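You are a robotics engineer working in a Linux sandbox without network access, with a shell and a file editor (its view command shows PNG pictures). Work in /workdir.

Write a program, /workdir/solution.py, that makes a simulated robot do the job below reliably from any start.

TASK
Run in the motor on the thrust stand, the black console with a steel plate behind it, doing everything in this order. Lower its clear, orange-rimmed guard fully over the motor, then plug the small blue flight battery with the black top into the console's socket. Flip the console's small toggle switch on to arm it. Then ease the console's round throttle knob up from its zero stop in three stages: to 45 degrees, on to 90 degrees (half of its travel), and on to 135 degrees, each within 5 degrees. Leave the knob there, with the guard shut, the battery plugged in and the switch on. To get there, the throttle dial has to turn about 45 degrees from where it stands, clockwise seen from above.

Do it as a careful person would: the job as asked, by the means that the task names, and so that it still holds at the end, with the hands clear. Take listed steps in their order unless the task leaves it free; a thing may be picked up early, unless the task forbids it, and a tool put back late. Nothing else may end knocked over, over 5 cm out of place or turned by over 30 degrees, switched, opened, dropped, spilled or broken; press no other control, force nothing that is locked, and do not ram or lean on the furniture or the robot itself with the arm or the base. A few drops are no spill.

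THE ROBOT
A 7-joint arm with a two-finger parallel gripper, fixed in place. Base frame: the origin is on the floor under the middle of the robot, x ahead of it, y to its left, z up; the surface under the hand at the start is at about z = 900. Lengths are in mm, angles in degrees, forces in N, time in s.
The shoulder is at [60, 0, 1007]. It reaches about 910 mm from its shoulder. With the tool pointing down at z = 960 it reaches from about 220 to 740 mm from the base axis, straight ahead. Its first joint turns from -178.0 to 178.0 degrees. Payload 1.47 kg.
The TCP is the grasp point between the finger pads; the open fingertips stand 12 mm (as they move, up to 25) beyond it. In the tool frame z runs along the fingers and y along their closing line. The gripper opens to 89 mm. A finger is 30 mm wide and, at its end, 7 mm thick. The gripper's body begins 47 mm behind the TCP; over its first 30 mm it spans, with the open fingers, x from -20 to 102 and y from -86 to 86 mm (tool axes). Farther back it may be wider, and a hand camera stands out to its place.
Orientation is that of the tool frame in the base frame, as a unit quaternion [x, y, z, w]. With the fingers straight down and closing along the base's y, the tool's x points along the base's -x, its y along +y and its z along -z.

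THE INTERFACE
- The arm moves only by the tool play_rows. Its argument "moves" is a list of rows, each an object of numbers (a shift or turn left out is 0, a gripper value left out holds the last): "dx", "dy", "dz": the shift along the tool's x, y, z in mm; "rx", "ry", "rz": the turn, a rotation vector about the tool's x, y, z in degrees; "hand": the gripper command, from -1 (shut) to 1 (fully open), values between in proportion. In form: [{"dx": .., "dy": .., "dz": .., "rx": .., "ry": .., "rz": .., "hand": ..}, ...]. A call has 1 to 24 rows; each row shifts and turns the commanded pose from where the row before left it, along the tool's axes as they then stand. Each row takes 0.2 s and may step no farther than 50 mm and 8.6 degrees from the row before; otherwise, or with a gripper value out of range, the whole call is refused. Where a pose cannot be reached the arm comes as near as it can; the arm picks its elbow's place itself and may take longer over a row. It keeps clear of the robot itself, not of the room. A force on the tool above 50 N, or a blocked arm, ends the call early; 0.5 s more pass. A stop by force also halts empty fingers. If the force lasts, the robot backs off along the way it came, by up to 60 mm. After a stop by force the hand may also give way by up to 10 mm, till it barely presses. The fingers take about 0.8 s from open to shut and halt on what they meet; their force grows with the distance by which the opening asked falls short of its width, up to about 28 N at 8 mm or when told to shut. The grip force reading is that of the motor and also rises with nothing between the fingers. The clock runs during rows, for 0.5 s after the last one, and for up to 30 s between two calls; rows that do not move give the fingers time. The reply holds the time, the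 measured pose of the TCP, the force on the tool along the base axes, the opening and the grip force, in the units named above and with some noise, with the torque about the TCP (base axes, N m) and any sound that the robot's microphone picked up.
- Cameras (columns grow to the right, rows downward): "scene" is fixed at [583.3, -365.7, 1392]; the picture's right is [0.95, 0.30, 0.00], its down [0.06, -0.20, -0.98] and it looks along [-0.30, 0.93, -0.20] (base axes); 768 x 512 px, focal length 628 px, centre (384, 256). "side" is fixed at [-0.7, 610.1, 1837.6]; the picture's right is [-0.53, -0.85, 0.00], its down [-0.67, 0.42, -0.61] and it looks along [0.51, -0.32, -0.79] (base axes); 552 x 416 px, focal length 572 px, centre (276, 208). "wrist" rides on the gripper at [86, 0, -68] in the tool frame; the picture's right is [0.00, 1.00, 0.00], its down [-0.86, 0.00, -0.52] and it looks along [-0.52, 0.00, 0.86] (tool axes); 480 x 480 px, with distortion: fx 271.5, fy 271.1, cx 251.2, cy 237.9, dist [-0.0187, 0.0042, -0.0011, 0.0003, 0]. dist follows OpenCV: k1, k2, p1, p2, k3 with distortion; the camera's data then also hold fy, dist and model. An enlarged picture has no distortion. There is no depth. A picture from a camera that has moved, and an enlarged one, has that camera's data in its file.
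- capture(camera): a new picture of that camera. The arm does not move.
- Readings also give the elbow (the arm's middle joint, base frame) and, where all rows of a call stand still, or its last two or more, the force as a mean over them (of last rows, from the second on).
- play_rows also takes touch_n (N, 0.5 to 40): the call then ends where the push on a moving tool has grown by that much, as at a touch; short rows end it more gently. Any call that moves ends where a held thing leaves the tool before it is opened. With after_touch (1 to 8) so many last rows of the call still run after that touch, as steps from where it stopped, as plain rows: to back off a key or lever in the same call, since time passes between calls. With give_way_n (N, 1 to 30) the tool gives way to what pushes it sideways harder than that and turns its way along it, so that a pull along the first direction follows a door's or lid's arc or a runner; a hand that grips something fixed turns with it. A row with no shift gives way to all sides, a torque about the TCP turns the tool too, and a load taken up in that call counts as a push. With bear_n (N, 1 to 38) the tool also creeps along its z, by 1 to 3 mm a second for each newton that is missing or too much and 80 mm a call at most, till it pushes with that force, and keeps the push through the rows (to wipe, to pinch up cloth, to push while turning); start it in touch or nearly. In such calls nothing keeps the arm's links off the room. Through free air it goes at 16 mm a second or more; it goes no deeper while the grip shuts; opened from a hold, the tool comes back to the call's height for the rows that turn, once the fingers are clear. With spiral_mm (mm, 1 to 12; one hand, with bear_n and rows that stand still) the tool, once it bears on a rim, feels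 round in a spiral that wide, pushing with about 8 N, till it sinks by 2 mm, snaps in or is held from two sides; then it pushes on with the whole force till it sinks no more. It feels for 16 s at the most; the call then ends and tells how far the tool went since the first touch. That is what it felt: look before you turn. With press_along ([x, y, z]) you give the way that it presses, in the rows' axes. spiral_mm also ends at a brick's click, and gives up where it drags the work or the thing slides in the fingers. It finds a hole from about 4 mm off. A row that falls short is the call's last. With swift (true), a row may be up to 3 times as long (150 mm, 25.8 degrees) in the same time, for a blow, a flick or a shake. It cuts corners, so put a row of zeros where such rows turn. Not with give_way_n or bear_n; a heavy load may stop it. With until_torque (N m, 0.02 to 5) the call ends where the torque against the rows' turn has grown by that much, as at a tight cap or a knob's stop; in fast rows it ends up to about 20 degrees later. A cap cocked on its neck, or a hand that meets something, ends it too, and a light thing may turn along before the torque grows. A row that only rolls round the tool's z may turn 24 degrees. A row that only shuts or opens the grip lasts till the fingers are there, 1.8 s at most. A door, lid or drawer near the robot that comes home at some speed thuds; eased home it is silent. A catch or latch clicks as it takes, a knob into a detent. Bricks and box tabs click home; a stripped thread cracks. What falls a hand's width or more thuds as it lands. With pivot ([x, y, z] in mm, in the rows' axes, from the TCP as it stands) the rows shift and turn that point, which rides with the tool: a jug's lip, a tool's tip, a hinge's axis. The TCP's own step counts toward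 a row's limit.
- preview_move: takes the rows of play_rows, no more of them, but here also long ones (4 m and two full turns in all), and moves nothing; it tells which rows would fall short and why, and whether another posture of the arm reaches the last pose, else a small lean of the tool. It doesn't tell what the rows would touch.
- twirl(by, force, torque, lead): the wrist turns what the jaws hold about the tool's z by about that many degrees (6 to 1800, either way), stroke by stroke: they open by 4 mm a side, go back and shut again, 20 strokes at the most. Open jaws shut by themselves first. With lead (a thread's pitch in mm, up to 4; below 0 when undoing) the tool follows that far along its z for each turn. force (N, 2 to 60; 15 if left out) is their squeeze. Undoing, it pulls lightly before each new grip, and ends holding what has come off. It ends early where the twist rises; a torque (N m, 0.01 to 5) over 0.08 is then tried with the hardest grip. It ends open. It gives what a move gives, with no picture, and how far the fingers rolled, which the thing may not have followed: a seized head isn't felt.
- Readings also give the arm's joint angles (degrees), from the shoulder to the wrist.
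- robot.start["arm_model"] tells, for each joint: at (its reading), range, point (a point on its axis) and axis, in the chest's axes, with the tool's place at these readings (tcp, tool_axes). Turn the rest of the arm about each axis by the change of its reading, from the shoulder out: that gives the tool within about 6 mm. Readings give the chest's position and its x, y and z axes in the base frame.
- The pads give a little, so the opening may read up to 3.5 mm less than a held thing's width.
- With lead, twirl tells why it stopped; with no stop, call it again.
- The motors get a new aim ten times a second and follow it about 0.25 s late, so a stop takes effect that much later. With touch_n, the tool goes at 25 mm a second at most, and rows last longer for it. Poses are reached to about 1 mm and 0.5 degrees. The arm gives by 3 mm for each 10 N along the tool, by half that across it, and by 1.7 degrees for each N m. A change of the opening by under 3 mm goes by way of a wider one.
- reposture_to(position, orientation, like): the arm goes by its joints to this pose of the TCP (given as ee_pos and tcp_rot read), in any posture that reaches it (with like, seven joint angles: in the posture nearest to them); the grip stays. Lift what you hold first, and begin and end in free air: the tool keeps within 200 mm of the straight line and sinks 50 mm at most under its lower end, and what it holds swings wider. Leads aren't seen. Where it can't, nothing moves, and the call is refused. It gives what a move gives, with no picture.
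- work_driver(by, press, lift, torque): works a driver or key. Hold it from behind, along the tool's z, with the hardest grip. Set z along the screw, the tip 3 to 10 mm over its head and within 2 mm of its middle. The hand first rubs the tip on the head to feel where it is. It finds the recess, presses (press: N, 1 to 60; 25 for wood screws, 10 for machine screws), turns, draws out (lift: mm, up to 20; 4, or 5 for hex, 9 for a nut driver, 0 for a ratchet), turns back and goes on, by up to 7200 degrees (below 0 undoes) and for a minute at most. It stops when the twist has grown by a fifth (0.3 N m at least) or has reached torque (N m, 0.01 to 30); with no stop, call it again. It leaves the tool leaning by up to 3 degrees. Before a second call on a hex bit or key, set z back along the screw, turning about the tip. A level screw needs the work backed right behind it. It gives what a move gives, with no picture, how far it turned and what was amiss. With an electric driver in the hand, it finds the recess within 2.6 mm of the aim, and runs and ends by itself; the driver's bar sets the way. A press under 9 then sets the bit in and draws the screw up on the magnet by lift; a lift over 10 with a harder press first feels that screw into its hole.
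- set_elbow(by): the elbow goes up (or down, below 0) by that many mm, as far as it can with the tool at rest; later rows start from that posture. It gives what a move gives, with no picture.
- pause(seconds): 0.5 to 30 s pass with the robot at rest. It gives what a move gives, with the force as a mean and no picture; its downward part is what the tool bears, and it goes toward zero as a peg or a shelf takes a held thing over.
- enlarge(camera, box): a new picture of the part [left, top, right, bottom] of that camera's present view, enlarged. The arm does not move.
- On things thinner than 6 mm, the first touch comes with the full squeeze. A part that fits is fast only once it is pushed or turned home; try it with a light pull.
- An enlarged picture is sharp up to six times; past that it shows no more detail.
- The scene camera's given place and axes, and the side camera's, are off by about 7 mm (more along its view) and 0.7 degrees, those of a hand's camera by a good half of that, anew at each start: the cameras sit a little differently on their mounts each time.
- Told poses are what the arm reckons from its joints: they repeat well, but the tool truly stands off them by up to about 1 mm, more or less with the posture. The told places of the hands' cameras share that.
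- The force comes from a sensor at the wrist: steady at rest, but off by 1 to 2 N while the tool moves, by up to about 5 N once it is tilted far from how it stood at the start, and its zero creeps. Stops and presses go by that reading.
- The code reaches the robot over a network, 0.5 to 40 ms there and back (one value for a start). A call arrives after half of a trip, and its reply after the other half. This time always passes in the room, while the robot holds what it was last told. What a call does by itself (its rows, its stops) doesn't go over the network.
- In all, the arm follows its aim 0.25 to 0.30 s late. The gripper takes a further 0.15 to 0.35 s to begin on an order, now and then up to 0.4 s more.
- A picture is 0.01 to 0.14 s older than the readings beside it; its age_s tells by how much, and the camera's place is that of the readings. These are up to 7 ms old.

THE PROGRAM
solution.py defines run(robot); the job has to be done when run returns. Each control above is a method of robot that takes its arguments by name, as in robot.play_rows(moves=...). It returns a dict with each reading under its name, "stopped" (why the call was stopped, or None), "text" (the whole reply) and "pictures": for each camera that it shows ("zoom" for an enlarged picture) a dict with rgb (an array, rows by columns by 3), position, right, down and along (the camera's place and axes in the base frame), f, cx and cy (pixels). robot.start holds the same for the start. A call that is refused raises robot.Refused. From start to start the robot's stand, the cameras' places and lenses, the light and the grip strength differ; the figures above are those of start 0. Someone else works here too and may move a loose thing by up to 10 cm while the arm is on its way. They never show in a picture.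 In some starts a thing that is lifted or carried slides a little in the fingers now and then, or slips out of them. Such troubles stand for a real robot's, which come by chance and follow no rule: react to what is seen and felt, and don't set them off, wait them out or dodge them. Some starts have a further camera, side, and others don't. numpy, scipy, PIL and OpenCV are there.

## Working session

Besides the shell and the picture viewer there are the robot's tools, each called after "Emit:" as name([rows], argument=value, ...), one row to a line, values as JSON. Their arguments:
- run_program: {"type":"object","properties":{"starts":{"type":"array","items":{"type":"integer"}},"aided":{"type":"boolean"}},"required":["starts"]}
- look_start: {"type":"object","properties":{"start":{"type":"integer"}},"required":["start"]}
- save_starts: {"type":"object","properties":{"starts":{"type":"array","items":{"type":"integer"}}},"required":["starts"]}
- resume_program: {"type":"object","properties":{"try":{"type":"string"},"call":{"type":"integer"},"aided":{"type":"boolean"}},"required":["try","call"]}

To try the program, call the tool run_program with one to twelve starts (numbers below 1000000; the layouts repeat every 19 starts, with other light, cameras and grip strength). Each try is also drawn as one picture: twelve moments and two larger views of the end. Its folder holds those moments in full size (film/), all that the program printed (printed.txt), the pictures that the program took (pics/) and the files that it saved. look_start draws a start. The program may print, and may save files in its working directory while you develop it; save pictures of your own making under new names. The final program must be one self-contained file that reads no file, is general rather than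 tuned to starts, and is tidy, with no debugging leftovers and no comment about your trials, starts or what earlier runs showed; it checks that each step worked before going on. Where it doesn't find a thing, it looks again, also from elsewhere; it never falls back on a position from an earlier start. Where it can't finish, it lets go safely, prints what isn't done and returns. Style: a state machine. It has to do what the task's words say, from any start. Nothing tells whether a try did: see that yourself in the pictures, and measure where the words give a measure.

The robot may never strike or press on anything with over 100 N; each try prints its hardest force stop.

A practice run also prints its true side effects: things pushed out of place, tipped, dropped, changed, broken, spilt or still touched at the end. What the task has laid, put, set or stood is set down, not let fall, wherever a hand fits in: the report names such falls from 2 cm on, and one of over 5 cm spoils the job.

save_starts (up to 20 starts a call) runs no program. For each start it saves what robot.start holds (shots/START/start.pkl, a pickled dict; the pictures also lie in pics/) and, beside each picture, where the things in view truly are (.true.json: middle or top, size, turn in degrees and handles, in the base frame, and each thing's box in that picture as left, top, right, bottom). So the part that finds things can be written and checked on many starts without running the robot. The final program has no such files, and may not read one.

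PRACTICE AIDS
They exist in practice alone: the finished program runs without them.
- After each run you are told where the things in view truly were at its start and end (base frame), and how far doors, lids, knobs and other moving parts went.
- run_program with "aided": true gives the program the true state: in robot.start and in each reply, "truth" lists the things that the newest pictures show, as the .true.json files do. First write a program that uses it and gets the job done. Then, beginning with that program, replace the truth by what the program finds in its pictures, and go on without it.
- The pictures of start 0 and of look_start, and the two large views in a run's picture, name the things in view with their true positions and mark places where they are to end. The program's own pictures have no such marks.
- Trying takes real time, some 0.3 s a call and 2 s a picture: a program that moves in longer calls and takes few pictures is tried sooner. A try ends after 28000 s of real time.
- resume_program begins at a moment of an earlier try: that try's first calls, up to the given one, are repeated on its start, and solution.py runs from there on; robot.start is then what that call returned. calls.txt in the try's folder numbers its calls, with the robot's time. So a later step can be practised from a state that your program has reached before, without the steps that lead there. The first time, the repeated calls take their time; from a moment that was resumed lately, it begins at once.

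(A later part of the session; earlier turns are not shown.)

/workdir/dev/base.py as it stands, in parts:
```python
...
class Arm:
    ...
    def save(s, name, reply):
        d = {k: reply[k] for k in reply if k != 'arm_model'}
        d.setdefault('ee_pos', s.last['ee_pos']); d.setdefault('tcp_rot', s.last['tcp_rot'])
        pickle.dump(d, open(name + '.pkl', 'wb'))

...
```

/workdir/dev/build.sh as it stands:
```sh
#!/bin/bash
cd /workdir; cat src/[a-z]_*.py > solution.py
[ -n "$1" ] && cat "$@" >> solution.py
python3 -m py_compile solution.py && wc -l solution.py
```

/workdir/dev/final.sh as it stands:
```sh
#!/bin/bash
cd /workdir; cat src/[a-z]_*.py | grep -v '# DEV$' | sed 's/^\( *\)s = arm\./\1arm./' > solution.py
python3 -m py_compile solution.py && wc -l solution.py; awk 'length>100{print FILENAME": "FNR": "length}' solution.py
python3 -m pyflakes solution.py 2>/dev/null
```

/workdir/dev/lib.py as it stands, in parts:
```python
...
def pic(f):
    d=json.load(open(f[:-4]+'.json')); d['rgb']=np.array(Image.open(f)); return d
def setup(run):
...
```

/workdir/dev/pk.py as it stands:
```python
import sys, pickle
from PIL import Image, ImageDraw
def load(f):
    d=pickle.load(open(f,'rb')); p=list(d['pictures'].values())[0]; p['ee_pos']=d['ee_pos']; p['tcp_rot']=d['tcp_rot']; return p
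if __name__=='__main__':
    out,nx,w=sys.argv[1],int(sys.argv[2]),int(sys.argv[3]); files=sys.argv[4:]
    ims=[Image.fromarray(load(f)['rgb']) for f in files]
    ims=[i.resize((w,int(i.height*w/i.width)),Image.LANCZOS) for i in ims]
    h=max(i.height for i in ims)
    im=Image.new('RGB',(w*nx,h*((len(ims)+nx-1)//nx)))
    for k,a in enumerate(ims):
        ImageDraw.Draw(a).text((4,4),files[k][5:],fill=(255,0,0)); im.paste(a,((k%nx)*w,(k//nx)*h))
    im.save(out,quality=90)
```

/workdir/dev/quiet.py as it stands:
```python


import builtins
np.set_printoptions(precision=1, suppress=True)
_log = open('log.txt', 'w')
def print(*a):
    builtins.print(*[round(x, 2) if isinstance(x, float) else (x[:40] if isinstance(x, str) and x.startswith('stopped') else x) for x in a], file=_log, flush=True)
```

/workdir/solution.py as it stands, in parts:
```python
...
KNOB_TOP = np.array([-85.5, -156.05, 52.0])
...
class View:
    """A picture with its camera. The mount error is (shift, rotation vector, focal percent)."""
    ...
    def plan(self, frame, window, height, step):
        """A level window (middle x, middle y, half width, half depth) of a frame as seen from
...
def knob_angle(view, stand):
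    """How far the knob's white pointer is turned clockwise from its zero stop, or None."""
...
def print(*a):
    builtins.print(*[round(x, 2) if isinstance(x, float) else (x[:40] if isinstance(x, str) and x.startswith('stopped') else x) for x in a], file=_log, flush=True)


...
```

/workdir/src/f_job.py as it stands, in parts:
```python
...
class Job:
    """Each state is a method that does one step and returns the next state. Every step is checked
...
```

```bash
cd /workdir && for s in 107 114 106 105 2 3; do echo "== $s"; grep -v "^   \|^guess\|^display\|^inspect\|^knob\|^hold\|^contacts\|^switch\|^foot\|^seated" runs/027_start$s/log.txt | tail -n +3 | cut -c1-130; done
```

```text
== 107
DROP at 0.31 [ 152.3 -199.5   76.2] /workdir/runs/027_start107
_drop: dropped by the harness
back off [ 151.9 -199.3  136. ] 10.0  79.0
battery 0.96 [ 156.5 -236.6   18.1] [-0.2 -1.  -0. ] [ 0. -0.  1.]
battery 0.89 [ 156.7 -236.5   17.6] [-0.2 -1.  -0. ] [ 0. -0.  1.]
grasp leaning [-0.  14.1 64.1] [ 0.1  0.7 -0.7] 50.0 [-4.1, -61.5, -39.4, 152.1, -65.4, 48.4, 47.3]
set down [ 169.2 -243.1   64.1] [ 0.   0.7 -0.7] [ 0. -0.  1.]
lowered stopped in row 18: the force on the tool [ 168.4 -228.4   -2.7] [-14.0, -16.4, -41.7, 152.7, 10.8, -4.8, 155.0]
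battery 0.89 [ 168.3 -224.8   -0.4] [0. 0. 1.] [ 0. -1.  0.]
grasp straight [ 0.  0. 60.] [-0. -0. -1.] 60.0 [-26.3, 7.2, -31.7, 91.9, 4.2, 81.9, 76.9]
pull True stopped in row 5: the force on the tool  [-0.3  0.7  0. ] [ 0.2  0.3 -3.6]
Done: guard shut, battery plugged in, switch on, throttle run up.
== 114
DROP at 0.77 [ 127.7 -155.7   76.4] /workdir/runs/027_start114
_drop: dropped by the harness
back off [ 127.7 -155.9  135.8] 10.0  75.5
battery 0.8 [ 162.3 -157.9   20.7] [ 0.9 -0.4 -0. ] [0.4 0.9 0. ]
battery 0.75 [ 162.1 -158.1   20.1] [ 0.9 -0.4 -0. ] [0.4 0.9 0. ]
grasp across [-8. -0. 39.] [-0.  0. -1.] 46.0 [22.5, 7.9, 8.0, 89.8, -0.7, 81.9, 100.9]
set down [ 170.5 -231.3   27. ] [ 0.  0. -1.] [ 0.5 -0.9  0. ]
lowered stopped in row 16: the force on the tool [ 150.8 -196.5   20.2] [21.1, 0.3, 10.2, 123.3, 0.2, 55.9, 136.4]
battery 0.89 [ 151.1 -196.7   20. ] [ 0.5 -0.9 -0. ] [ 0.9  0.5 -0. ]
battery 0.89 [ 151.  -196.4   19.8] [ 0.5 -0.9 -0. ] [ 0.9  0.5 -0. ]
grasp leaning [-14.1  -0.   64.1] [-0.4  0.6 -0.7] 46.0 [-22.7, -29.9, 23.2, 135.8, 59.9, 71.4, -96.4]
set down [ 169.6 -243.9   64.1] [-0.   0.7 -0.7] [0. 0. 1.]
lowered stopped in row 17: the force on the tool [ 169.6 -229.9   -1.2] [74.5, -30.3, -57.7, 155.8, -58.0, 2.8, -156.3]
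battery 0.92 [ 169.9 -228.6    0.3] [-0. -0.  1.] [-1.  0. -0.]
grasp straight [ 0.  0. 60.] [ 0.  0. -1.] 60.0 [53.5, -3.7, -21.2, 102.9, -1.3, 80.6, -12.1]
pull True stopped in row 5: the force on the tool  [-0.1  1.  -0.8] [-1.2  0.2 -2.8]
Done: guard shut, battery plugged in, switch on, throttle run up.
== 106
DROP at 0.46 [ 144.7 -185.5   76.2] /workdir/runs/027_start106
_drop: dropped by the harness
back off [ 144.6 -185.3  136.2] 10.0  77.9
battery 0.88 [ 226.7 -215.4   21.9] [-0.6 -0.8 -0.1] [-0.  -0.1  1. ]
battery 0.9 [ 228.2 -215.9   17.9] [-0.7 -0.7  0. ] [ 0. -0.  1.]
grasp leaning [-0.  14.1 64.1] [ 0.5  0.5 -0.7] 50.0 [4.3, -53.1, -33.5, 146.3, -71.4, 72.1, 83.5]
set down [ 169.4 -243.2   64.1] [ 0.   0.7 -0.7] [ 0. -0.  1.]
lowered stopped in row 18: the force on the tool [ 169.3 -229.1   -1.4] [-30.7, -25.4, -27.6, 161.7, 10.8, -2.8, 153.2]
battery 0.9 [ 169.8 -227.4   -0. ] [0. 0. 1.] [-0. -1.  0.]
grasp straight [ 0.  0. 60.] [-0. -0. -1.] 60.0 [-26.6, -4.5, -28.7, 103.7, -2.1, 80.4, 80.6]
pull True stopped in row 4: the force on the tool  [-0.1  0.9 -0.7] [ 0.6 -0.5 -3. ]
Done: guard shut, battery plugged in, switch on, throttle run up.
== 105
DROP at 0.47 [ 143.  -183.7   76.5] /workdir/runs/027_start105
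_drop: dropped by the harness
back off [ 143.  -184.   135.8] 10.0  76.5
battery 0.92 [ 160.6 -169.6   29.2] [ 1.  -0.2 -0.2] [-0.2  0.1 -1. ]
battery 0.9 [ 160.7 -169.5   28.9] [ 1.  -0.2 -0.2] [-0.2  0.1 -1. ]
grasp across [ 0. -8. 39.] [-0.2  0.1 -1. ] 50.0 [-56.1, 16.5, -8.6, 79.1, 13.2, 85.1, 83.2]
set down [ 171.  -231.2   29.1] [-0.1  0.1 -1. ] [ 0.5 -0.9 -0.1]
lowered stopped in row 16: the force on the tool [ 151.1 -195.6   28. ] [-47.0, 5.1, -10.7, 118.3, 7.3, 51.6, 133.0]
battery 0.91 [ 152.5 -197.7   28.5] [ 0.5 -0.8 -0.2] [-0.1  0.2 -1. ]
battery 0.89 [ 153.  -197.3   28.6] [ 0.5 -0.9 -0.2] [-0.1  0.2 -1. ]
grasp leaning [  0.  -14.1  64.1] [-0.4  0.7 -0.6] 50.0 [-66.4, -23.1, -10.7, 137.9, 59.8, 51.1, -96.1]
set down [ 169.6 -243.    64.1] [ 0.   0.7 -0.7] [-0. -0.  1.]
lowered stopped in row 16: the force on the tool [ 170.  -229.1    1.5] [-4.0, -20.1, -62.5, 148.6, -50.3, -0.9, -156.0]
battery 0.88 [ 171.1 -227.4   -0.7] [0. 0. 1.] [ 0.  1. -0.]
grasp straight [ 0.  0. 60.] [-0. -0. -1.] 60.0 [-34.0, 6.3, -23.4, 92.3, 2.6, 82.1, -102.2]
pull True stopped in row 6: the force on the tool  [-0.3  0.6  0.1] [ 1.6 -0.1 -1.9]
Done: guard shut, battery plugged in, switch on, throttle run up.
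== 2
DROP at 0.11 [ 162.2 -220.5   76.8] /workdir/runs/027_start2
_drop: dropped by the harness
back off [ 162.6 -220.5  136.4] 10.0  76.4
battery 0.88 [ 161.6 -221.5   -0.1] [0. 0. 1.] [ 0.1  1.  -0. ]
grasp straight [ 0.  0. 60.] [-0. -0. -1.] 60.0 [-15.0, -4.0, -39.1, 102.6, -2.6, 80.6, -94.2]
pull True stopped in row 4: the force on the tool  [ 0.1  0.9 -0.2] [ 0.1  0.6 -3.1]
Done: guard shut, battery plugged in, switch on, throttle run up.
== 3
DROP at 0.91 [ 119.3 -142.2   75.9] /workdir/runs/027_start3
_drop: dropped by the harness
back off [ 119.3 -142.   135.7] 10.0  75.3
battery 0.82 [ 158.4 -110.3   20.7] [ 1.  -0.1 -0. ] [0.1 1.  0. ]
battery 0.8 [ 158.4 -110.6   19.8] [ 1.  -0.1 -0. ] [0.1 1.  0. ]
grasp across [-8. -0. 39.] [-0.  0. -1.] 46.0 [26.7, 21.8, 6.3, 70.9, -1.8, 87.0, 81.7]
set down [ 170.3 -232.2   27. ] [ 0.  0. -1.] [ 0.5 -0.9  0. ]
lowered stopped in row 16: the force on the tool [ 150.3 -197.7   21.3] [23.1, 0.3, 8.4, 123.1, -0.1, 56.4, 136.4]
battery 0.89 [ 149.8 -198.5   19.4] [ 0.5 -0.9 -0. ] [ 0.9  0.5 -0. ]
battery 0.85 [ 149.7 -198.2   19.4] [ 0.5 -0.9 -0. ] [ 0.9  0.5 -0. ]
grasp leaning [-14.1  -0.   64.1] [-0.4  0.6 -0.7] 46.0 [-21.0, -29.2, 21.9, 135.4, 59.1, 71.3, -96.7]
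set down [ 169.4 -244.8   64.1] [-0.   0.7 -0.7] [ 0. -0.  1.]
set_battery_down: what the fingers held has slipped out
back off [ 169.5 -244.7  134.6] 0.0  174.1
battery 0.89 [ 121.9 -252.6   19.8] [ 0.6 -0.8 -0.1] [ 0.1 -0.1  1. ]
battery 0.9 [ 121.9 -251.6   17.1] [ 0.6 -0.8 -0. ] [ 0. -0.  1.]
grasp leaning [-0.  14.1 64.1] [-0.4  0.6 -0.7] 50.0 [-11.1, -32.1, 9.3, 138.5, 52.0, 77.3, -101.0]
set down [ 169.4 -244.8   64.1] [-0.   0.7 -0.7] [ 0. -0.  1.]
lowered stopped in row 16: the force on the tool [ 169.6 -230.1    2. ] [75.4, -31.4, -58.3, 155.7, -56.0, 3.6, -159.1]
battery 0.89 [ 169.6 -230.     0.5] [-0.  0.  1.] [ 0. -1.  0.]
grasp straight [ 0.  0. 60.] [ 0. -0. -1.] 60.0 [45.4, -3.5, -13.4, 103.1, -0.9, 80.4, 76.3]
pull True stopped in row 5: the force on the tool  [ 1.7  1.3 -1.8] [ 0.3 -0.6 -3.5]
Done: guard shut, battery plugged in, switch on, throttle run up.
```

```bash
cd /workdir && dev/final.sh && md5sum solution.py
```

```text
1411 solution.py
```

Emit:
run_program(starts=[107])

```text
start 107: the program ran to its end; ended at 188 s after 136 calls; force stops 0; side effects: none; picture: runs/028_start107/film.png
truly, at the start (base frame, mm): propeller guard middle [687.0, -518.0, 1110.0], turned to 60.0 degrees (shut 0.0, open 100.0); thrust stand middle [629.0, -459.0, 923.0], turned -135.0 degrees; throttle dial middle [578.0, -288.0, 944.0], turned to 0.0 degrees (shut 0.0, open 180.0)
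truly, at the end (base frame, mm): propeller guard middle [663.0, -494.0, 985.0], turned to -0.0 degrees (shut 0.0, open 100.0); thrust stand middle [629.0, -459.0, 923.0], turned -135.0 degrees; arming switch middle [495.0, -384.0, 951.0], turned to 40.0 degrees (shut 0.0, open 40.0); throttle dial middle [579.0, -288.0, 944.0], turned to 135.9 degrees (shut 0.0, open 180.0); flight battery middle [472.0, -432.0, 976.0], turned -135.0 degrees; propeller nut middle [665.0, -495.0, 971.0], turned -151.0 degrees; small anticlockwise propeller middle [686.0, -218.0, 904.0], turned -45.0 degrees; thrust stand motor middle [665.0, -495.0, 954.0], turned to 26264.0 degrees (shut 0.0, open 360.0); cell tester button middle [309.0, -521.0, 923.0], slid to -0.0 (shut 0.0, open 2.0)
truly, parts that move: propeller guard turns from 0 (shut) to 100 (open) degrees: 60 at the start, -0 to 60.1 on the way, -0 at the end; throttle dial turns from 0 (shut) to 180 (open) degrees: 0 at the start, 0 to 135.9 on the way, 135.9 at the end; arming switch turns from 0 (shut) to 40 (open) degrees: -0 at the start, -0 to 40 on the way, 40 at the end; thrust stand motor turns from 0 (shut) to 360 (open) degrees: -0 at the start, -0 to 26264 on the way, 26264 at the end; ultrasonic bath start button slides from 0 (shut) to 2 (open) mm: -0 at the start, -0 to -0 on the way, -0 at the end; cell tester button slides from 0 (shut) to 2 (open) mm: -0 at the start, -0 to -0 on the way, -0 at the end; ultrasonic bath lid turns from 0 (shut) to 100 (open) degrees: -0 at the start, -0 to -0 on the way, -0 at the end; battery tin lid turns from 0 (shut) to 105 (open) degrees: -0 at the start, -0 to -0 on the way, -0 at the end
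carry_battery: what the fingers held has slipped out
Done: guard shut, battery plugged in, switch on, throttle run up.
```

```bash
cd /workdir && cat > dev/x_spot.py <<'EOF'


def run(robot):
    job = Job(robot)
    job.free_spots.append(np.array([169.0, -230.0, 0.0]))
    job.run()
EOF
dev/build.sh dev/quiet.py dev/x_spot.py
```

```text
1441 solution.py
```

Emit:
resume_program(try="026_start107", call=53, aided=true)

```text
start 107: the program ran to its end; ended at 334 s after 164 calls; force stops 0; side effects: none; picture: runs/029_start107/film.png
truly, at the start (base frame, mm): propeller guard middle [687.0, -518.0, 1110.0], turned to 60.0 degrees (shut 0.0, open 100.0); thrust stand middle [629.0, -459.0, 923.0], turned -135.0 degrees; throttle dial middle [578.0, -288.0, 944.0], turned to 0.0 degrees (shut 0.0, open 180.0)
truly, at the end (base frame, mm): propeller guard middle [663.0, -494.0, 985.0], turned to -0.0 degrees (shut 0.0, open 100.0); thrust stand middle [629.0, -459.0, 923.0], turned -135.0 degrees; arming switch middle [495.0, -384.0, 951.0], turned to 40.0 degrees (shut 0.0, open 40.0); throttle dial middle [579.0, -288.0, 944.0], turned to 134.8 degrees (shut 0.0, open 180.0); flight battery middle [471.0, -432.0, 976.0], turned -135.0 degrees; propeller nut middle [665.0, -495.0, 971.0], turned -91.0 degrees; small anticlockwise propeller middle [686.0, -218.0, 904.0], turned -45.0 degrees; thrust stand motor middle [665.0, -495.0, 954.0], turned to 27404.1 degrees (shut 0.0, open 360.0); cell tester button middle [307.0, -524.0, 923.0], slid to -0.0 (shut 0.0, open 2.0)
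truly, parts that move: propeller guard turns from 0 (shut) to 100 (open) degrees: 60 at the start, -0 to 60 on the way, -0 at the end; throttle dial turns from 0 (shut) to 180 (open) degrees: 0 at the start, 0 to 134.8 on the way, 134.8 at the end; thrust stand motor turns from 0 (shut) to 360 (open) degrees: -0 at the start, -0 to 27404.1 on the way, 27404.1 at the end; ultrasonic bath start button slides from 0 (shut) to 2 (open) mm: -0 at the start, -0 to -0 on the way, -0 at the end; cell tester button slides from 0 (shut) to 2 (open) mm: -0 at the start, -0 to -0 on the way, -0 at the end; ultrasonic bath lid turns from 0 (shut) to 100 (open) degrees: -0 at the start, -0 to -0 on the way, -0 at the end; battery tin lid turns from 0 (shut) to 105 (open) degrees: -0 at the start, -0 to -0 on the way, -0 at the end; charger mode dial turns from 0 (shut) to 120 (open) degrees: 0 at the start, 0 to 0 on the way, 0 at the end
```

```bash
cd /workdir && grep -v "^   \|^guess\|^display\|^inspect\|^knob\|^hold\|^contacts\|^switch\|^seated" runs/029_start107/log.txt | cut -c1-130; dev/final.sh; md5sum solution.py
```

```text
battery 0.95 [ 220.2 -216.9   19.2] [-0.   1.  -0.1] [0.  0.1 1. ]
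battery 0.92 [ 221.6 -217.    19.3] [-0.  1. -0.] [0. 0. 1.]
grasp lengthwise [ 0.  8. 39.] [-0. -0. -1.] 88.8 [-44.1, 23.0, -21.5, 70.2, 7.8, 90.6, 68.3]
foot 0.82 0.49 [ 221.7 -217.6   18.1]
set down [ 169.  -231.8   25. ] [ 0.  0. -1.] [ 0. -1.  0.]
lowered stopped in row 16: the force on the tool [ 167.9 -191.7   18.7] [-41.0, 9.0, -15.2, 112.8, 2.7, 58.7, -102.4]
battery 0.92 [ 166.4 -189.8   21.1] [ 0.  -1.  -0.1] [ 0.  -0.1  1. ]
battery 0.92 [ 168.2 -189.4   17.8] [-0. -1. -0.] [-0. -0.  1.]
grasp leaning [-0.  14.1 64.1] [ 0.   0.7 -0.7] 50.0 [-102.0, -41.8, 36.7, 144.4, 63.6, 40.0, -58.7]
foot 0.94 0.96 [ 168.3 -189.3   18.3]
set down [ 169.  -244.1   64.1] [ 0.   0.7 -0.7] [-0.  0.  1.]
lowered stopped in row 18: the force on the tool [ 168.4 -228.9   -3. ] [-125.1, -33.9, 66.8, 143.4, 93.8, 33.1, 98.4]
battery 0.88 [ 168.8 -224.7   -0.6] [0. 0. 1.] [-0. -1.  0.]
grasp straight [ 0.  0. 60.] [-0. -0. -1.] 60.0 [-26.0, 7.4, -32.1, 91.7, 4.2, 82.1, 77.4]
foot 0.91 0.99 [ 169.4 -225.1   -0.4]
pull True stopped in row 5: the force on the tool  [-0.3  0.9  0.4] [ 0.2  0.3 -3.5]
Done: guard shut, battery plugged in, switch on, throttle run up.
1411 solution.py
eab349963d132e9030f096d25ac4b64a  solution.py
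```

Emit:
run_program(starts=[2001,2002,2003,2004,2005,2006,2007,2008,2009,2010,2011,2012])

```text
start 2001: the program ran to its end; ended at 298 s after 204 calls; force stops 0; side effects: none; picture: runs/030_start2001/film.png
truly, at the start (base frame, mm): propeller guard middle [553.0, 582.0, 1110.0], turned to 60.0 degrees (shut 0.0, open 100.0); thrust stand middle [494.0, 523.0, 923.0], turned -45.0 degrees; arming switch middle [413.0, 382.0, 951.0], turned to -0.0 degrees (shut 0.0, open 40.0); throttle dial middle [324.0, 472.0, 944.0], turned to 0.0 degrees (shut 0.0, open 180.0)
truly, at the end (base frame, mm): propeller guard middle [529.0, 557.0, 985.0], turned to -0.0 degrees (shut 0.0, open 100.0); thrust stand middle [494.0, 523.0, 923.0], turned -45.0 degrees; arming switch middle [419.0, 389.0, 951.0], turned to 40.0 degrees (shut 0.0, open 40.0); throttle dial middle [324.0, 473.0, 944.0], turned to 135.0 degrees (shut 0.0, open 180.0); flight battery middle [467.0, 365.0, 976.0], turned -45.0 degrees; propeller nut middle [530.0, 559.0, 971.0], turned -3.0 degrees; small anticlockwise propeller middle [253.0, 580.0, 904.0], turned 45.0 degrees; thrust stand motor middle [530.0, 559.0, 954.0], turned to 25962.2 degrees (shut 0.0, open 360.0); cell tester button middle [556.0, 203.0, 923.0], slid to -0.0 (shut 0.0, open 2.0)
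truly, parts that move: propeller guard turns from 0 (shut) to 100 (open) degrees: 60 at the start, -0 to 60 on the way, -0 at the end; arming switch turns from 0 (shut) to 40 (open) degrees: -0 at the start, -0 to 40 on the way, 40 at the end; throttle dial turns from 0 (shut) to 180 (open) degrees: 0 at the start, 0 to 135 on the way, 135 at the end; thrust stand motor turns from 0 (shut) to 360 (open) degrees: -0 at the start, -0 to 25962.2 on the way, 25962.2 at the end; ultrasonic bath start button slides from 0 (shut) to 2 (open) mm: -0 at the start, -0 to -0 on the way, -0 at the end; cell tester button slides from 0 (shut) to 2 (open) mm: -0 at the start, -0 to -0 on the way, -0 at the end; ultrasonic bath lid turns from 0 (shut) to 100 (open) degrees: -0 at the start, -0 to -0 on the way, -0 at the end; charger mode dial turns from 0 (shut) to 120 (open) degrees: 0 at the start, 0 to 0 on the way, 0 at the end
carry_battery: what the fingers held has slipped out
Done: guard shut, battery plugged in, switch on, throttle run up.

start 2002: the program ran to its end; ended at 162 s after 116 calls; force stops 0; side effects: none; picture: runs/030_start2002/film.png
truly, at the start (base frame, mm): propeller guard middle [687.0, -518.0, 1110.0], turned to 60.0 degrees (shut 0.0, open 100.0); thrust stand middle [629.0, -459.0, 923.0], turned -135.0 degrees; arming switch middle [488.0, -378.0, 951.0], turned to -0.0 degrees (shut 0.0, open 40.0); throttle dial middle [578.0, -288.0, 944.0], turned to 0.0 degrees (shut 0.0, open 180.0)
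truly, at the end (base frame, mm): propeller guard middle [663.0, -494.0, 985.0], turned to -0.0 degrees (shut 0.0, open 100.0); thrust stand middle [629.0, -459.0, 923.0], turned -135.0 degrees; arming switch middle [495.0, -384.0, 951.0], turned to 40.0 degrees (shut 0.0, open 40.0); throttle dial middle [578.0, -288.0, 944.0], turned to 135.0 degrees (shut 0.0, open 180.0); flight battery middle [471.0, -431.0, 976.0], turned -135.0 degrees; propeller nut middle [665.0, -495.0, 971.0], turned 119.0 degrees; small anticlockwise propeller middle [686.0, -218.0, 904.0], turned -45.0 degrees; thrust stand motor middle [665.0, -495.0, 954.0], turned to 27253.9 degrees (shut 0.0, open 360.0); cell tester button middle [309.0, -521.0, 923.0], slid to -0.0 (shut 0.0, open 2.0)
truly, parts that move: propeller guard turns from 0 (shut) to 100 (open) degrees: 60 at the start, -0 to 60 on the way, -0 at the end; arming switch turns from 0 (shut) to 40 (open) degrees: -0 at the start, -0 to 40 on the way, 40 at the end; throttle dial turns from 0 (shut) to 180 (open) degrees: 0 at the start, 0 to 135 on the way, 135 at the end; thrust stand motor turns from 0 (shut) to 360 (open) degrees: -0 at the start, -0 to 27253.9 on the way, 27253.9 at the end; cell tester button slides from 0 (shut) to 2 (open) mm: -0 at the start, -0 to -0 on the way, -0 at the end; ultrasonic bath start button slides from 0 (shut) to 2 (open) mm: -0 at the start, -0 to -0 on the way, -0 at the end; ultrasonic bath lid turns from 0 (shut) to 100 (open) degrees: -0 at the start, -0 to -0 on the way, -0 at the end; battery tin lid turns from 0 (shut) to 105 (open) degrees: -0 at the start, -0 to -0 on the way, -0 at the end
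Done: guard shut, battery plugged in, switch on, throttle run up.

start 2003: the program ran to its end; ended at 157 s after 115 calls; force stops 0; side effects: none; picture: runs/030_start2003/film.png
truly, at the start (base frame, mm): propeller guard middle [652.0, -482.0, 1110.0], turned to 60.0 degrees (shut 0.0, open 100.0); thrust stand middle [593.0, -423.0, 923.0], turned -135.0 degrees; arming switch middle [453.0, -343.0, 951.0], turned to -0.0 degrees (shut 0.0, open 40.0); throttle dial middle [543.0, -253.0, 944.0], turned to 0.0 degrees (shut 0.0, open 180.0)
truly, at the end (base frame, mm): propeller guard middle [628.0, -458.0, 985.0], turned to -0.0 degrees (shut 0.0, open 100.0); thrust stand middle [593.0, -423.0, 923.0], turned -135.0 degrees; arming switch middle [459.0, -349.0, 951.0], turned to 40.0 degrees (shut 0.0, open 40.0); throttle dial middle [543.0, -253.0, 944.0], turned to 134.7 degrees (shut 0.0, open 180.0); flight battery middle [436.0, -396.0, 976.0], turned -135.0 degrees; propeller nut middle [629.0, -459.0, 971.0], turned 116.0 degrees; small anticlockwise propeller middle [651.0, -183.0, 904.0], turned -45.0 degrees; thrust stand motor middle [629.0, -459.0, 954.0], turned to 25451.3 degrees (shut 0.0, open 360.0); cell tester button middle [274.0, -486.0, 923.0], slid to -0.0 (shut 0.0, open 2.0); ultrasonic bath start button middle [725.0, -173.0, 941.0], slid to -0.0 (shut 0.0, open 2.0)
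truly, parts that move: propeller guard turns from 0 (shut) to 100 (open) degrees: 60 at the start, -0 to 60 on the way, -0 at the end; arming switch turns from 0 (shut) to 40 (open) degrees: -0 at the start, -0 to 40 on the way, 40 at the end; throttle dial turns from 0 (shut) to 180 (open) degrees: 0 at the start, 0 to 134.7 on the way, 134.7 at the end; thrust stand motor turns from 0 (shut) to 360 (open) degrees: -0 at the start, -0 to 25451.3 on the way, 25451.3 at the end; ultrasonic bath start button slides from 0 (shut) to 2 (open) mm: -0 at the start, -0 to -0 on the way, -0 at the end; cell tester button slides from 0 (shut) to 2 (open) mm: -0 at the start, -0 to -0 on the way, -0 at the end; ultrasonic bath lid turns from 0 (shut) to 100 (open) degrees: -0 at the start, -0 to -0 on the way, -0 at the end; charger mode dial turns from 0 (shut) to 120 (open) degrees: 0 at the start, 0 to 0 on the way, 0 at the end
Done: guard shut, battery plugged in, switch on, throttle run up.

start 2004: the program ran to its end; ended at 157 s after 115 calls; force stops 0; side effects: none; picture: runs/030_start2004/film.png
truly, at the start (base frame, mm): propeller guard middle [553.0, 582.0, 1110.0], turned to 60.0 degrees (shut 0.0, open 100.0); thrust stand middle [494.0, 523.0, 923.0], turned -45.0 degrees; arming switch middle [413.0, 382.0, 951.0], turned to -0.0 degrees (shut 0.0, open 40.0); throttle dial middle [324.0, 472.0, 944.0], turned to 0.0 degrees (shut 0.0, open 180.0); flight battery middle [455.0, 243.0, 939.0], turned -45.0 degrees
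truly, at the end (base frame, mm): propeller guard middle [529.0, 557.0, 985.0], turned to -0.0 degrees (shut 0.0, open 100.0); thrust stand middle [494.0, 523.0, 923.0], turned -45.0 degrees; arming switch middle [419.0, 389.0, 951.0], turned to 40.0 degrees (shut 0.0, open 40.0); throttle dial middle [324.0, 473.0, 944.0], turned to 134.5 degrees (shut 0.0, open 180.0); flight battery middle [467.0, 366.0, 976.0], turned -45.0 degrees; propeller nut middle [530.0, 559.0, 971.0], turned 89.0 degrees; small anticlockwise propeller middle [253.0, 580.0, 904.0], turned 45.0 degrees; thrust stand motor middle [530.0, 559.0, 954.0], turned to 26773.6 degrees (shut 0.0, open 360.0); cell tester button middle [556.0, 203.0, 923.0], slid to -0.0 (shut 0.0, open 2.0); ultrasonic bath start button middle [244.0, 654.0, 941.0], slid to -0.0 (shut 0.0, open 2.0)
truly, parts that move: propeller guard turns from 0 (shut) to 100 (open) degrees: 60 at the start, -0 to 60 on the way, -0 at the end; arming switch turns from 0 (shut) to 40 (open) degrees: -0 at the start, -0 to 40 on the way, 40 at the end; throttle dial turns from 0 (shut) to 180 (open) degrees: 0 at the start, 0 to 134.6 on the way, 134.5 at the end; thrust stand motor turns from 0 (shut) to 360 (open) degrees: -0 at the start, -0 to 26773.6 on the way, 26773.6 at the end; ultrasonic bath start button slides from 0 (shut) to 2 (open) mm: -0 at the start, -0 to -0 on the way, -0 at the end; cell tester button slides from 0 (shut) to 2 (open) mm: -0 at the start, -0 to -0 on the way, -0 at the end; ultrasonic bath lid turns from 0 (shut) to 100 (open) degrees: -0 at the start, -0 to -0 on the way, -0 at the end; battery tin lid turns from 0 (shut) to 105 (open) degrees: -0 at the start, -0 to -0 on the way, -0 at the end
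Done: guard shut, battery plugged in, switch on, throttle run up.

start 2005: the program ran to its end; ended at 161 s after 115 calls; force stops 0; side effects: none; picture: runs/030_start2005/film.png
truly, at the start (base frame, mm): propeller guard middle [687.0, -518.0, 1110.0], turned to 60.0 degrees (shut 0.0, open 100.0); thrust stand middle [629.0, -459.0, 923.0], turned -135.0 degrees; arming switch middle [488.0, -378.0, 951.0], turned to -0.0 degrees (shut 0.0, open 40.0); throttle dial middle [578.0, -288.0, 944.0], turned to 0.0 degrees (shut 0.0, open 180.0)
truly, at the end (base frame, mm): propeller guard middle [663.0, -494.0, 985.0], turned to -0.0 degrees (shut 0.0, open 100.0); thrust stand middle [629.0, -459.0, 923.0], turned -135.0 degrees; arming switch middle [495.0, -384.0, 951.0], turned to 40.0 degrees (shut 0.0, open 40.0); throttle dial middle [579.0, -288.0, 944.0], turned to 135.1 degrees (shut 0.0, open 180.0); flight battery middle [471.0, -432.0, 976.0], turned -135.0 degrees; propeller nut middle [665.0, -495.0, 971.0], turned 52.0 degrees; small anticlockwise propeller middle [686.0, -218.0, 904.0], turned -45.0 degrees; thrust stand motor middle [665.0, -495.0, 954.0], turned to 27906.7 degrees (shut 0.0, open 360.0); cell tester button middle [309.0, -521.0, 923.0], slid to -0.0 (shut 0.0, open 2.0); ultrasonic bath start button middle [760.0, -208.0, 941.0], slid to -0.0 (shut 0.0, open 2.0)
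truly, parts that move: propeller guard turns from 0 (shut) to 100 (open) degrees: 60 at the start, -0 to 60 on the way, -0 at the end; arming switch turns from 0 (shut) to 40 (open) degrees: -0 at the start, -0 to 40 on the way, 40 at the end; throttle dial turns from 0 (shut) to 180 (open) degrees: 0 at the start, 0 to 135.1 on the way, 135.1 at the end; thrust stand motor turns from 0 (shut) to 360 (open) degrees: -0 at the start, -0 to 27906.7 on the way, 27906.7 at the end; ultrasonic bath start button slides from 0 (shut) to 2 (open) mm: -0 at the start, -0 to -0 on the way, -0 at the end; cell tester button slides from 0 (shut) to 2 (open) mm: -0 at the start, -0 to -0 on the way, -0 at the end; ultrasonic bath lid turns from 0 (shut) to 100 (open) degrees: -0 at the start, -0 to -0 on the way, -0 at the end; charger mode dial turns from 0 (shut) to 120 (open) degrees: 0 at the start, 0 to 0 on the way, 0 at the end
Done: guard shut, battery plugged in, switch on, throttle run up.

start 2006: the program ran to its end; ended at 164 s after 118 calls; force stops 0; side effects: none; picture: runs/030_start2006/film.png
truly, at the start (base frame, mm): propeller guard middle [652.0, -482.0, 1110.0], turned to 60.0 degrees (shut 0.0, open 100.0); thrust stand middle [593.0, -423.0, 923.0], turned -135.0 degrees; arming switch middle [453.0, -343.0, 951.0], turned to -0.0 degrees (shut 0.0, open 40.0); throttle dial middle [543.0, -253.0, 944.0], turned to 0.0 degrees (shut 0.0, open 180.0)
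truly, at the end (base frame, mm): propeller guard middle [628.0, -458.0, 985.0], turned to -0.0 degrees (shut 0.0, open 100.0); thrust stand middle [593.0, -423.0, 923.0], turned -135.0 degrees; arming switch middle [459.0, -349.0, 951.0], turned to 40.0 degrees (shut 0.0, open 40.0); throttle dial middle [543.0, -253.0, 944.0], turned to 135.4 degrees (shut 0.0, open 180.0); flight battery middle [436.0, -397.0, 976.0], turned -135.0 degrees; propeller nut middle [629.0, -459.0, 971.0], turned 175.0 degrees; small anticlockwise propeller middle [651.0, -183.0, 904.0], turned -45.0 degrees; thrust stand motor middle [629.0, -459.0, 954.0], turned to 26229.6 degrees (shut 0.0, open 360.0); cell tester button middle [274.0, -486.0, 923.0], slid to -0.0 (shut 0.0, open 2.0)
truly, parts that move: propeller guard turns from 0 (shut) to 100 (open) degrees: 60 at the start, -0 to 60 on the way, -0 at the end; arming switch turns from 0 (shut) to 40 (open) degrees: -0 at the start, -0 to 40 on the way, 40 at the end; throttle dial turns from 0 (shut) to 180 (open) degrees: 0 at the start, 0 to 135.4 on the way, 135.4 at the end; thrust stand motor turns from 0 (shut) to 360 (open) degrees: -0 at the start, -0 to 26229.6 on the way, 26229.6 at the end; ultrasonic bath start button slides from 0 (shut) to 2 (open) mm: -0 at the start, -0 to -0 on the way, -0 at the end; cell tester button slides from 0 (shut) to 2 (open) mm: -0 at the start, -0 to -0 on the way, -0 at the end; ultrasonic bath lid turns from 0 (shut) to 100 (open) degrees: -0 at the start, -0 to -0 on the way, -0 at the end; battery tin lid turns from 0 (shut) to 105 (open) degrees: -0 at the start, -0 to -0 on the way, -0 at the end
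Done: guard shut, battery plugged in, switch on, throttle run up.

start 2007: the program ran to its end; ended at 161 s after 115 calls; force stops 0; side effects: none; picture: runs/030_start2007/film.png
truly, at the start (base frame, mm): propeller guard middle [687.0, -518.0, 1110.0], turned to 60.0 degrees (shut 0.0, open 100.0); thrust stand middle [629.0, -459.0, 923.0], turned -135.0 degrees; arming switch middle [488.0, -378.0, 951.0], turned to -0.0 degrees (shut 0.0, open 40.0); throttle dial middle [578.0, -288.0, 944.0], turned to 0.0 degrees (shut 0.0, open 180.0)
truly, at the end (base frame, mm): propeller guard middle [663.0, -494.0, 985.0], turned to -0.0 degrees (shut 0.0, open 100.0); thrust stand middle [629.0, -459.0, 923.0], turned -135.0 degrees; arming switch middle [495.0, -384.0, 951.0], turned to 40.0 degrees (shut 0.0, open 40.0); throttle dial middle [579.0, -288.0, 944.0], turned to 133.3 degrees (shut 0.0, open 180.0); flight battery middle [471.0, -432.0, 976.0], turned -135.0 degrees; propeller nut middle [665.0, -495.0, 971.0], turned 94.0 degrees; small anticlockwise propeller middle [686.0, -218.0, 904.0], turned -45.0 degrees; thrust stand motor middle [665.0, -495.0, 954.0], turned to 26869.4 degrees (shut 0.0, open 360.0); cell tester button middle [309.0, -521.0, 923.0], slid to -0.0 (shut 0.0, open 2.0)
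truly, parts that move: propeller guard turns from 0 (shut) to 100 (open) degrees: 60 at the start, -0 to 60 on the way, -0 at the end; arming switch turns from 0 (shut) to 40 (open) degrees: -0 at the start, -0 to 40 on the way, 40 at the end; throttle dial turns from 0 (shut) to 180 (open) degrees: 0 at the start, 0 to 133.3 on the way, 133.3 at the end; thrust stand motor turns from 0 (shut) to 360 (open) degrees: -0 at the start, -0 to 26869.4 on the way, 26869.4 at the end; ultrasonic bath start button slides from 0 (shut) to 2 (open) mm: -0 at the start, -0 to -0 on the way, -0 at the end; cell tester button slides from 0 (shut) to 2 (open) mm: -0 at the start, -0 to -0 on the way, -0 at the end; ultrasonic bath lid turns from 0 (shut) to 100 (open) degrees: -0 at the start, -0 to -0 on the way, -0 at the end; charger mode dial turns from 0 (shut) to 120 (open) degrees: 0 at the start, 0 to 0 on the way, 0 at the end
Done: guard shut, battery plugged in, switch on, throttle run up.

start 2008: the program ran to its end; ended at 162 s after 116 calls; force stops 0; side effects: none; picture: runs/030_start2008/film.png
truly, at the start (base frame, mm): propeller guard middle [652.0, -482.0, 1110.0], turned to 60.0 degrees (shut 0.0, open 100.0); thrust stand middle [593.0, -423.0, 923.0], turned -135.0 degrees; arming switch middle [453.0, -343.0, 951.0], turned to -0.0 degrees (shut 0.0, open 40.0); throttle dial middle [543.0, -253.0, 944.0], turned to 0.0 degrees (shut 0.0, open 180.0)
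truly, at the end (base frame, mm): propeller guard middle [628.0, -458.0, 985.0], turned to -0.0 degrees (shut 0.0, open 100.0); thrust stand middle [593.0, -423.0, 923.0], turned -135.0 degrees; arming switch middle [459.0, -349.0, 951.0], turned to 40.0 degrees (shut 0.0, open 40.0); throttle dial middle [543.0, -253.0, 944.0], turned to 135.0 degrees (shut 0.0, open 180.0); flight battery middle [436.0, -396.0, 976.0], turned -135.0 degrees; propeller nut middle [629.0, -459.0, 971.0], turned -102.0 degrees; small anticlockwise propeller middle [651.0, -183.0, 904.0], turned -45.0 degrees; thrust stand motor middle [629.0, -459.0, 954.0], turned to 26313.5 degrees (shut 0.0, open 360.0); cell tester button middle [274.0, -486.0, 923.0], slid to -0.0 (shut 0.0, open 2.0)
truly, parts that move: propeller guard turns from 0 (shut) to 100 (open) degrees: 60 at the start, -0 to 60 on the way, -0 at the end; arming switch turns from 0 (shut) to 40 (open) degrees: -0 at the start, -0 to 40 on the way, 40 at the end; throttle dial turns from 0 (shut) to 180 (open) degrees: 0 at the start, 0 to 135 on the way, 135 at the end; thrust stand motor turns from 0 (shut) to 360 (open) degrees: -0 at the start, -0 to 26313.5 on the way, 26313.5 at the end; ultrasonic bath start button slides from 0 (shut) to 2 (open) mm: -0 at the start, -0 to -0 on the way, -0 at the end; cell tester button slides from 0 (shut) to 2 (open) mm: -0 at the start, -0 to -0 on the way, -0 at the end; ultrasonic bath lid turns from 0 (shut) to 100 (open) degrees: -0 at the start, -0 to -0 on the way, -0 at the end; charger mode dial turns from 0 (shut) to 120 (open) degrees: 0 at the start, 0 to 0 on the way, 0 at the end
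Done: guard shut, battery plugged in, switch on, throttle run up.

start 2009: the program ran to its end; ended at 159 s after 115 calls; force stops 0; side effects: none; picture: runs/030_start2009/film.png
truly, at the start (base frame, mm): propeller guard middle [652.0, -482.0, 1110.0], turned to 60.0 degrees (shut 0.0, open 100.0); thrust stand middle [593.0, -423.0, 923.0], turned -135.0 degrees; arming switch middle [453.0, -343.0, 951.0], turned to -0.0 degrees (shut 0.0, open 40.0); throttle dial middle [543.0, -253.0, 944.0], turned to 0.0 degrees (shut 0.0, open 180.0)
truly, at the end (base frame, mm): propeller guard middle [628.0, -458.0, 985.0], turned to -0.0 degrees (shut 0.0, open 100.0); thrust stand middle [593.0, -423.0, 923.0], turned -135.0 degrees; arming switch middle [459.0, -349.0, 951.0], turned to 40.0 degrees (shut 0.0, open 40.0); throttle dial middle [543.0, -253.0, 944.0], turned to 134.7 degrees (shut 0.0, open 180.0); flight battery middle [436.0, -396.0, 976.0], turned -135.0 degrees; propeller nut middle [629.0, -459.0, 971.0], turned -81.0 degrees; small anticlockwise propeller middle [651.0, -183.0, 904.0], turned -45.0 degrees; thrust stand motor middle [629.0, -459.0, 954.0], turned to 25973.6 degrees (shut 0.0, open 360.0); cell tester button middle [274.0, -486.0, 923.0], slid to -0.0 (shut 0.0, open 2.0); ultrasonic bath start button middle [725.0, -173.0, 941.0], slid to -0.0 (shut 0.0, open 2.0)
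truly, parts that move: propeller guard turns from 0 (shut) to 100 (open) degrees: 60 at the start, -0 to 60 on the way, -0 at the end; arming switch turns from 0 (shut) to 40 (open) degrees: -0 at the start, -0 to 40 on the way, 40 at the end; throttle dial turns from 0 (shut) to 180 (open) degrees: 0 at the start, 0 to 134.7 on the way, 134.7 at the end; thrust stand motor turns from 0 (shut) to 360 (open) degrees: -0 at the start, -0 to 25973.6 on the way, 25973.6 at the end; ultrasonic bath start button slides from 0 (shut) to 2 (open) mm: -0 at the start, -0 to -0 on the way, -0 at the end; cell tester button slides from 0 (shut) to 2 (open) mm: -0 at the start, -0 to -0 on the way, -0 at the end; ultrasonic bath lid turns from 0 (shut) to 100 (open) degrees: -0 at the start, -0 to -0 on the way, -0 at the end; charger mode dial turns from 0 (shut) to 120 (open) degrees: 0 at the start, 0 to 0 on the way, 0 at the end
Done: guard shut, battery plugged in, switch on, throttle run up.

start 2010: the program ran to its end; ended at 154 s after 115 calls; force stops 0; side effects: none; picture: runs/030_start2010/film.png
truly, at the start (base frame, mm): propeller guard middle [652.0, -482.0, 1110.0], turned to 60.0 degrees (shut 0.0, open 100.0); thrust stand middle [593.0, -423.0, 923.0], turned -135.0 degrees; arming switch middle [453.0, -343.0, 951.0], turned to -0.0 degrees (shut 0.0, open 40.0); throttle dial middle [543.0, -253.0, 944.0], turned to 0.0 degrees (shut 0.0, open 180.0)
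truly, at the end (base frame, mm): propeller guard middle [628.0, -458.0, 985.0], turned to -0.0 degrees (shut 0.0, open 100.0); thrust stand middle [593.0, -423.0, 923.0], turned -135.0 degrees; arming switch middle [459.0, -349.0, 951.0], turned to 40.0 degrees (shut 0.0, open 40.0); throttle dial middle [543.0, -253.0, 944.0], turned to 134.3 degrees (shut 0.0, open 180.0); flight battery middle [436.0, -396.0, 976.0], turned -135.0 degrees; propeller nut middle [629.0, -459.0, 971.0], turned 161.0 degrees; small anticlockwise propeller middle [651.0, -183.0, 904.0], turned -45.0 degrees; thrust stand motor middle [629.0, -459.0, 954.0], turned to 25496.0 degrees (shut 0.0, open 360.0); cell tester button middle [274.0, -486.0, 923.0], slid to -0.0 (shut 0.0, open 2.0); ultrasonic bath start button middle [725.0, -173.0, 941.0], slid to -0.0 (shut 0.0, open 2.0)
truly, parts that move: propeller guard turns from 0 (shut) to 100 (open) degrees: 60 at the start, -0 to 60 on the way, -0 at the end; arming switch turns from 0 (shut) to 40 (open) degrees: -0 at the start, -0 to 40 on the way, 40 at the end; throttle dial turns from 0 (shut) to 180 (open) degrees: 0 at the start, 0 to 134.3 on the way, 134.3 at the end; thrust stand motor turns from 0 (shut) to 360 (open) degrees: -0 at the start, -0 to 25496 on the way, 25496 at the end; ultrasonic bath start button slides from 0 (shut) to 2 (open) mm: -0 at the start, -0 to -0 on the way, -0 at the end; cell tester button slides from 0 (shut) to 2 (open) mm: -0 at the start, -0 to -0 on the way, -0 at the end; ultrasonic bath lid turns from 0 (shut) to 100 (open) degrees: -0 at the start, -0 to -0 on the way, -0 at the end; charger mode dial turns from 0 (shut) to 120 (open) degrees: 0 at the start, 0 to 0 on the way, 0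 at the end
Done: guard shut, battery plugged in, switch on, throttle run up.

start 2011: the program ran to its end; ended at 156 s after 114 calls; force stops 0; side effects: none; picture: runs/030_start2011/film.png
truly, at the start (base frame, mm): propeller guard middle [652.0, -482.0, 1110.0], turned to 60.0 degrees (shut 0.0, open 100.0); thrust stand middle [593.0, -423.0, 923.0], turned -135.0 degrees; arming switch middle [453.0, -343.0, 951.0], turned to -0.0 degrees (shut 0.0, open 40.0); throttle dial middle [543.0, -253.0, 944.0], turned to 0.0 degrees (shut 0.0, open 180.0)
truly, at the end (base frame, mm): propeller guard middle [628.0, -458.0, 985.0], turned to -0.0 degrees (shut 0.0, open 100.0); thrust stand middle [593.0, -423.0, 923.0], turned -135.0 degrees; arming switch middle [459.0, -349.0, 951.0], turned to 40.0 degrees (shut 0.0, open 40.0); throttle dial middle [543.0, -253.0, 944.0], turned to 135.3 degrees (shut 0.0, open 180.0); flight battery middle [436.0, -397.0, 976.0], turned -135.0 degrees; propeller nut middle [629.0, -459.0, 971.0], turned -71.0 degrees; small anticlockwise propeller middle [651.0, -183.0, 904.0], turned -45.0 degrees; thrust stand motor middle [629.0, -459.0, 954.0], turned to 25623.8 degrees (shut 0.0, open 360.0); cell tester button middle [274.0, -486.0, 923.0], slid to -0.0 (shut 0.0, open 2.0)
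truly, parts that move: propeller guard turns from 0 (shut) to 100 (open) degrees: 60 at the start, -0 to 60 on the way, -0 at the end; arming switch turns from 0 (shut) to 40 (open) degrees: -0 at the start, -0 to 40 on the way, 40 at the end; throttle dial turns from 0 (shut) to 180 (open) degrees: 0 at the start, 0 to 135.3 on the way, 135.3 at the end; thrust stand motor turns from 0 (shut) to 360 (open) degrees: -0 at the start, -0 to 25623.8 on the way, 25623.8 at the end; ultrasonic bath start button slides from 0 (shut) to 2 (open) mm: -0 at the start, -0 to -0 on the way, -0 at the end; cell tester button slides from 0 (shut) to 2 (open) mm: -0 at the start, -0 to -0 on the way, -0 at the end; ultrasonic bath lid turns from 0 (shut) to 100 (open) degrees: -0 at the start, -0 to -0 on the way, -0 at the end; charger mode dial turns from 0 (shut) to 120 (open) degrees: 0 at the start, 0 to 0 on the way, 0 at the end
Done: guard shut, battery plugged in, switch on, throttle run up.

start 2012: the program ran to its end; ended at 158 s after 115 calls; force stops 0; side effects: none; picture: runs/030_start2012/film.png
truly, at the start (base frame, mm): propeller guard middle [652.0, -482.0, 1110.0], turned to 60.0 degrees (shut 0.0, open 100.0); thrust stand middle [593.0, -423.0, 923.0], turned -135.0 degrees; arming switch middle [453.0, -343.0, 951.0], turned to -0.0 degrees (shut 0.0, open 40.0); throttle dial middle [543.0, -253.0, 944.0], turned to 0.0 degrees (shut 0.0, open 180.0)
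truly, at the end (base frame, mm): propeller guard middle [628.0, -458.0, 985.0], turned to -0.0 degrees (shut 0.0, open 100.0); thrust stand middle [593.0, -423.0, 923.0], turned -135.0 degrees; arming switch middle [459.0, -349.0, 951.0], turned to 40.0 degrees (shut 0.0, open 40.0); throttle dial middle [543.0, -253.0, 944.0], turned to 135.0 degrees (shut 0.0, open 180.0); flight battery middle [436.0, -396.0, 976.0], turned -135.0 degrees; propeller nut middle [629.0, -459.0, 971.0], turned 151.0 degrees; small anticlockwise propeller middle [651.0, -183.0, 904.0], turned -45.0 degrees; thrust stand motor middle [629.0, -459.0, 954.0], turned to 26205.8 degrees (shut 0.0, open 360.0); cell tester button middle [274.0, -486.0, 923.0], slid to -0.0 (shut 0.0, open 2.0); ultrasonic bath start button middle [725.0, -173.0, 941.0], slid to -0.0 (shut 0.0, open 2.0)
truly, parts that move: propeller guard turns from 0 (shut) to 100 (open) degrees: 60 at the start, -0 to 60 on the way, -0 at the end; arming switch turns from 0 (shut) to 40 (open) degrees: -0 at the start, -0 to 40 on the way, 40 at the end; throttle dial turns from 0 (shut) to 180 (open) degrees: 0 at the start, 0 to 135.1 on the way, 135 at the end; thrust stand motor turns from 0 (shut) to 360 (open) degrees: -0 at the start, -0 to 26205.8 on the way, 26205.8 at the end; cell tester button slides from 0 (shut) to 2 (open) mm: -0 at the start, -0 to -0 on the way, -0 at the end; ultrasonic bath start button slides from 0 (shut) to 2 (open) mm: -0 at the start, -0 to -0 on the way, -0 at the end; ultrasonic bath lid turns from 0 (shut) to 100 (open) degrees: -0 at the start, -0 to -0 on the way, -0 at the end; charger mode dial turns from 0 (shut) to 120 (open) degrees: 0 at the start, 0 to 0 on the way,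 0 at the end
Done: guard shut, battery plugged in, switch on, throttle run up.
```

```bash
cd /workdir && cat > dev/t_stage.py <<'EOF'
exec(open('dev/lib.py').read())
rows=[]
for run in sorted(glob.glob('runs/030_start*')):
    st,m,fs=setup(run)
    z=[f for f in fs if 'zoom' in f][-5:-1]
    V=[View(pic(f),m) for f in z]
    print(run[-4:],[None if (a:=knob_angle(v,st)) is None else round(a,1) for v in V])
    rows.append(np.vstack([cv2.resize(v.plan(st,(*KNOB_TOP[:2],14,14),KNOB_TOP[2],0.2)[0][::-1],(120,120)) for v in V]))
Image.fromarray(np.hstack(rows).clip(0,255).astype('u1')).save('v/a.png')
EOF
python3 dev/t_stage.py; md5sum solution.py runs/030_start2012/solution.py; grep -n "#" solution.py | cut -c1-120
```

```text
2001 [-0.7, 46.1, 89.8, 134.9]
2002 [-0.3, 45.6, 89.5, 134.6]
2003 [-0.3, 45.1, 90.1, 134.7]
2004 [-0.0, 45.2, 90.3, 134.3]
2005 [-0.1, 45.4, 89.6, 135.1]
2006 [-0.4, 45.7, 89.2, 135.4]
2007 [-0.2, 45.6, 87.8, 133.3]
2008 [-0.1, 45.6, 89.6, 135.0]
2009 [0.1, 45.8, 89.9, 134.7]
2010 [0.0, 46.2, 89.6, 134.5]
2011 [-0.3, 46.1, 89.6, 135.0]
2012 [-0.1, 45.1, 89.9, 135.1]
eab349963d132e9030f096d25ac4b64a  solution.py
eab349963d132e9030f096d25ac4b64a  runs/030_start2012/solution.py
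22:# The robot.
32:# The hand behind the fingers, as boxes (lower corner, upper corner) in the tool's frame.
37:# The thrust stand, in its own frame. Markings are (middle x, middle y, half width, half depth).
65:# The battery, in its own frame.
72:# The job, and the least scores (0 to 1) at which a picture counts as showing a thing.
81:# ---------------------------------------------------------------- geometry
172:# ---------------------------------------------------------------- pictures
270:# ---------------------------------------------------------------- seeing the stand
453:# ---------------------------------------------------------------- seeing the battery
706:# ---------------------------------------------------------------- planning grasps
708:# The tool's poses are in the battery's frame: `approach` before the squeeze and `grip` after it.
709:# They differ where the fingers come in askew to keep off the stand.
804:# ---------------------------------------------------------------- the arm
930:# ---------------------------------------------------------------- the job
973:    # ---- places and pictures
1000:    # ---- finding the stand
1065:    # ---- the guard
1091:    # ---- the battery
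1310:    # ---- the switch and the knob
1365:    # ---- letting go, and setbacks
```

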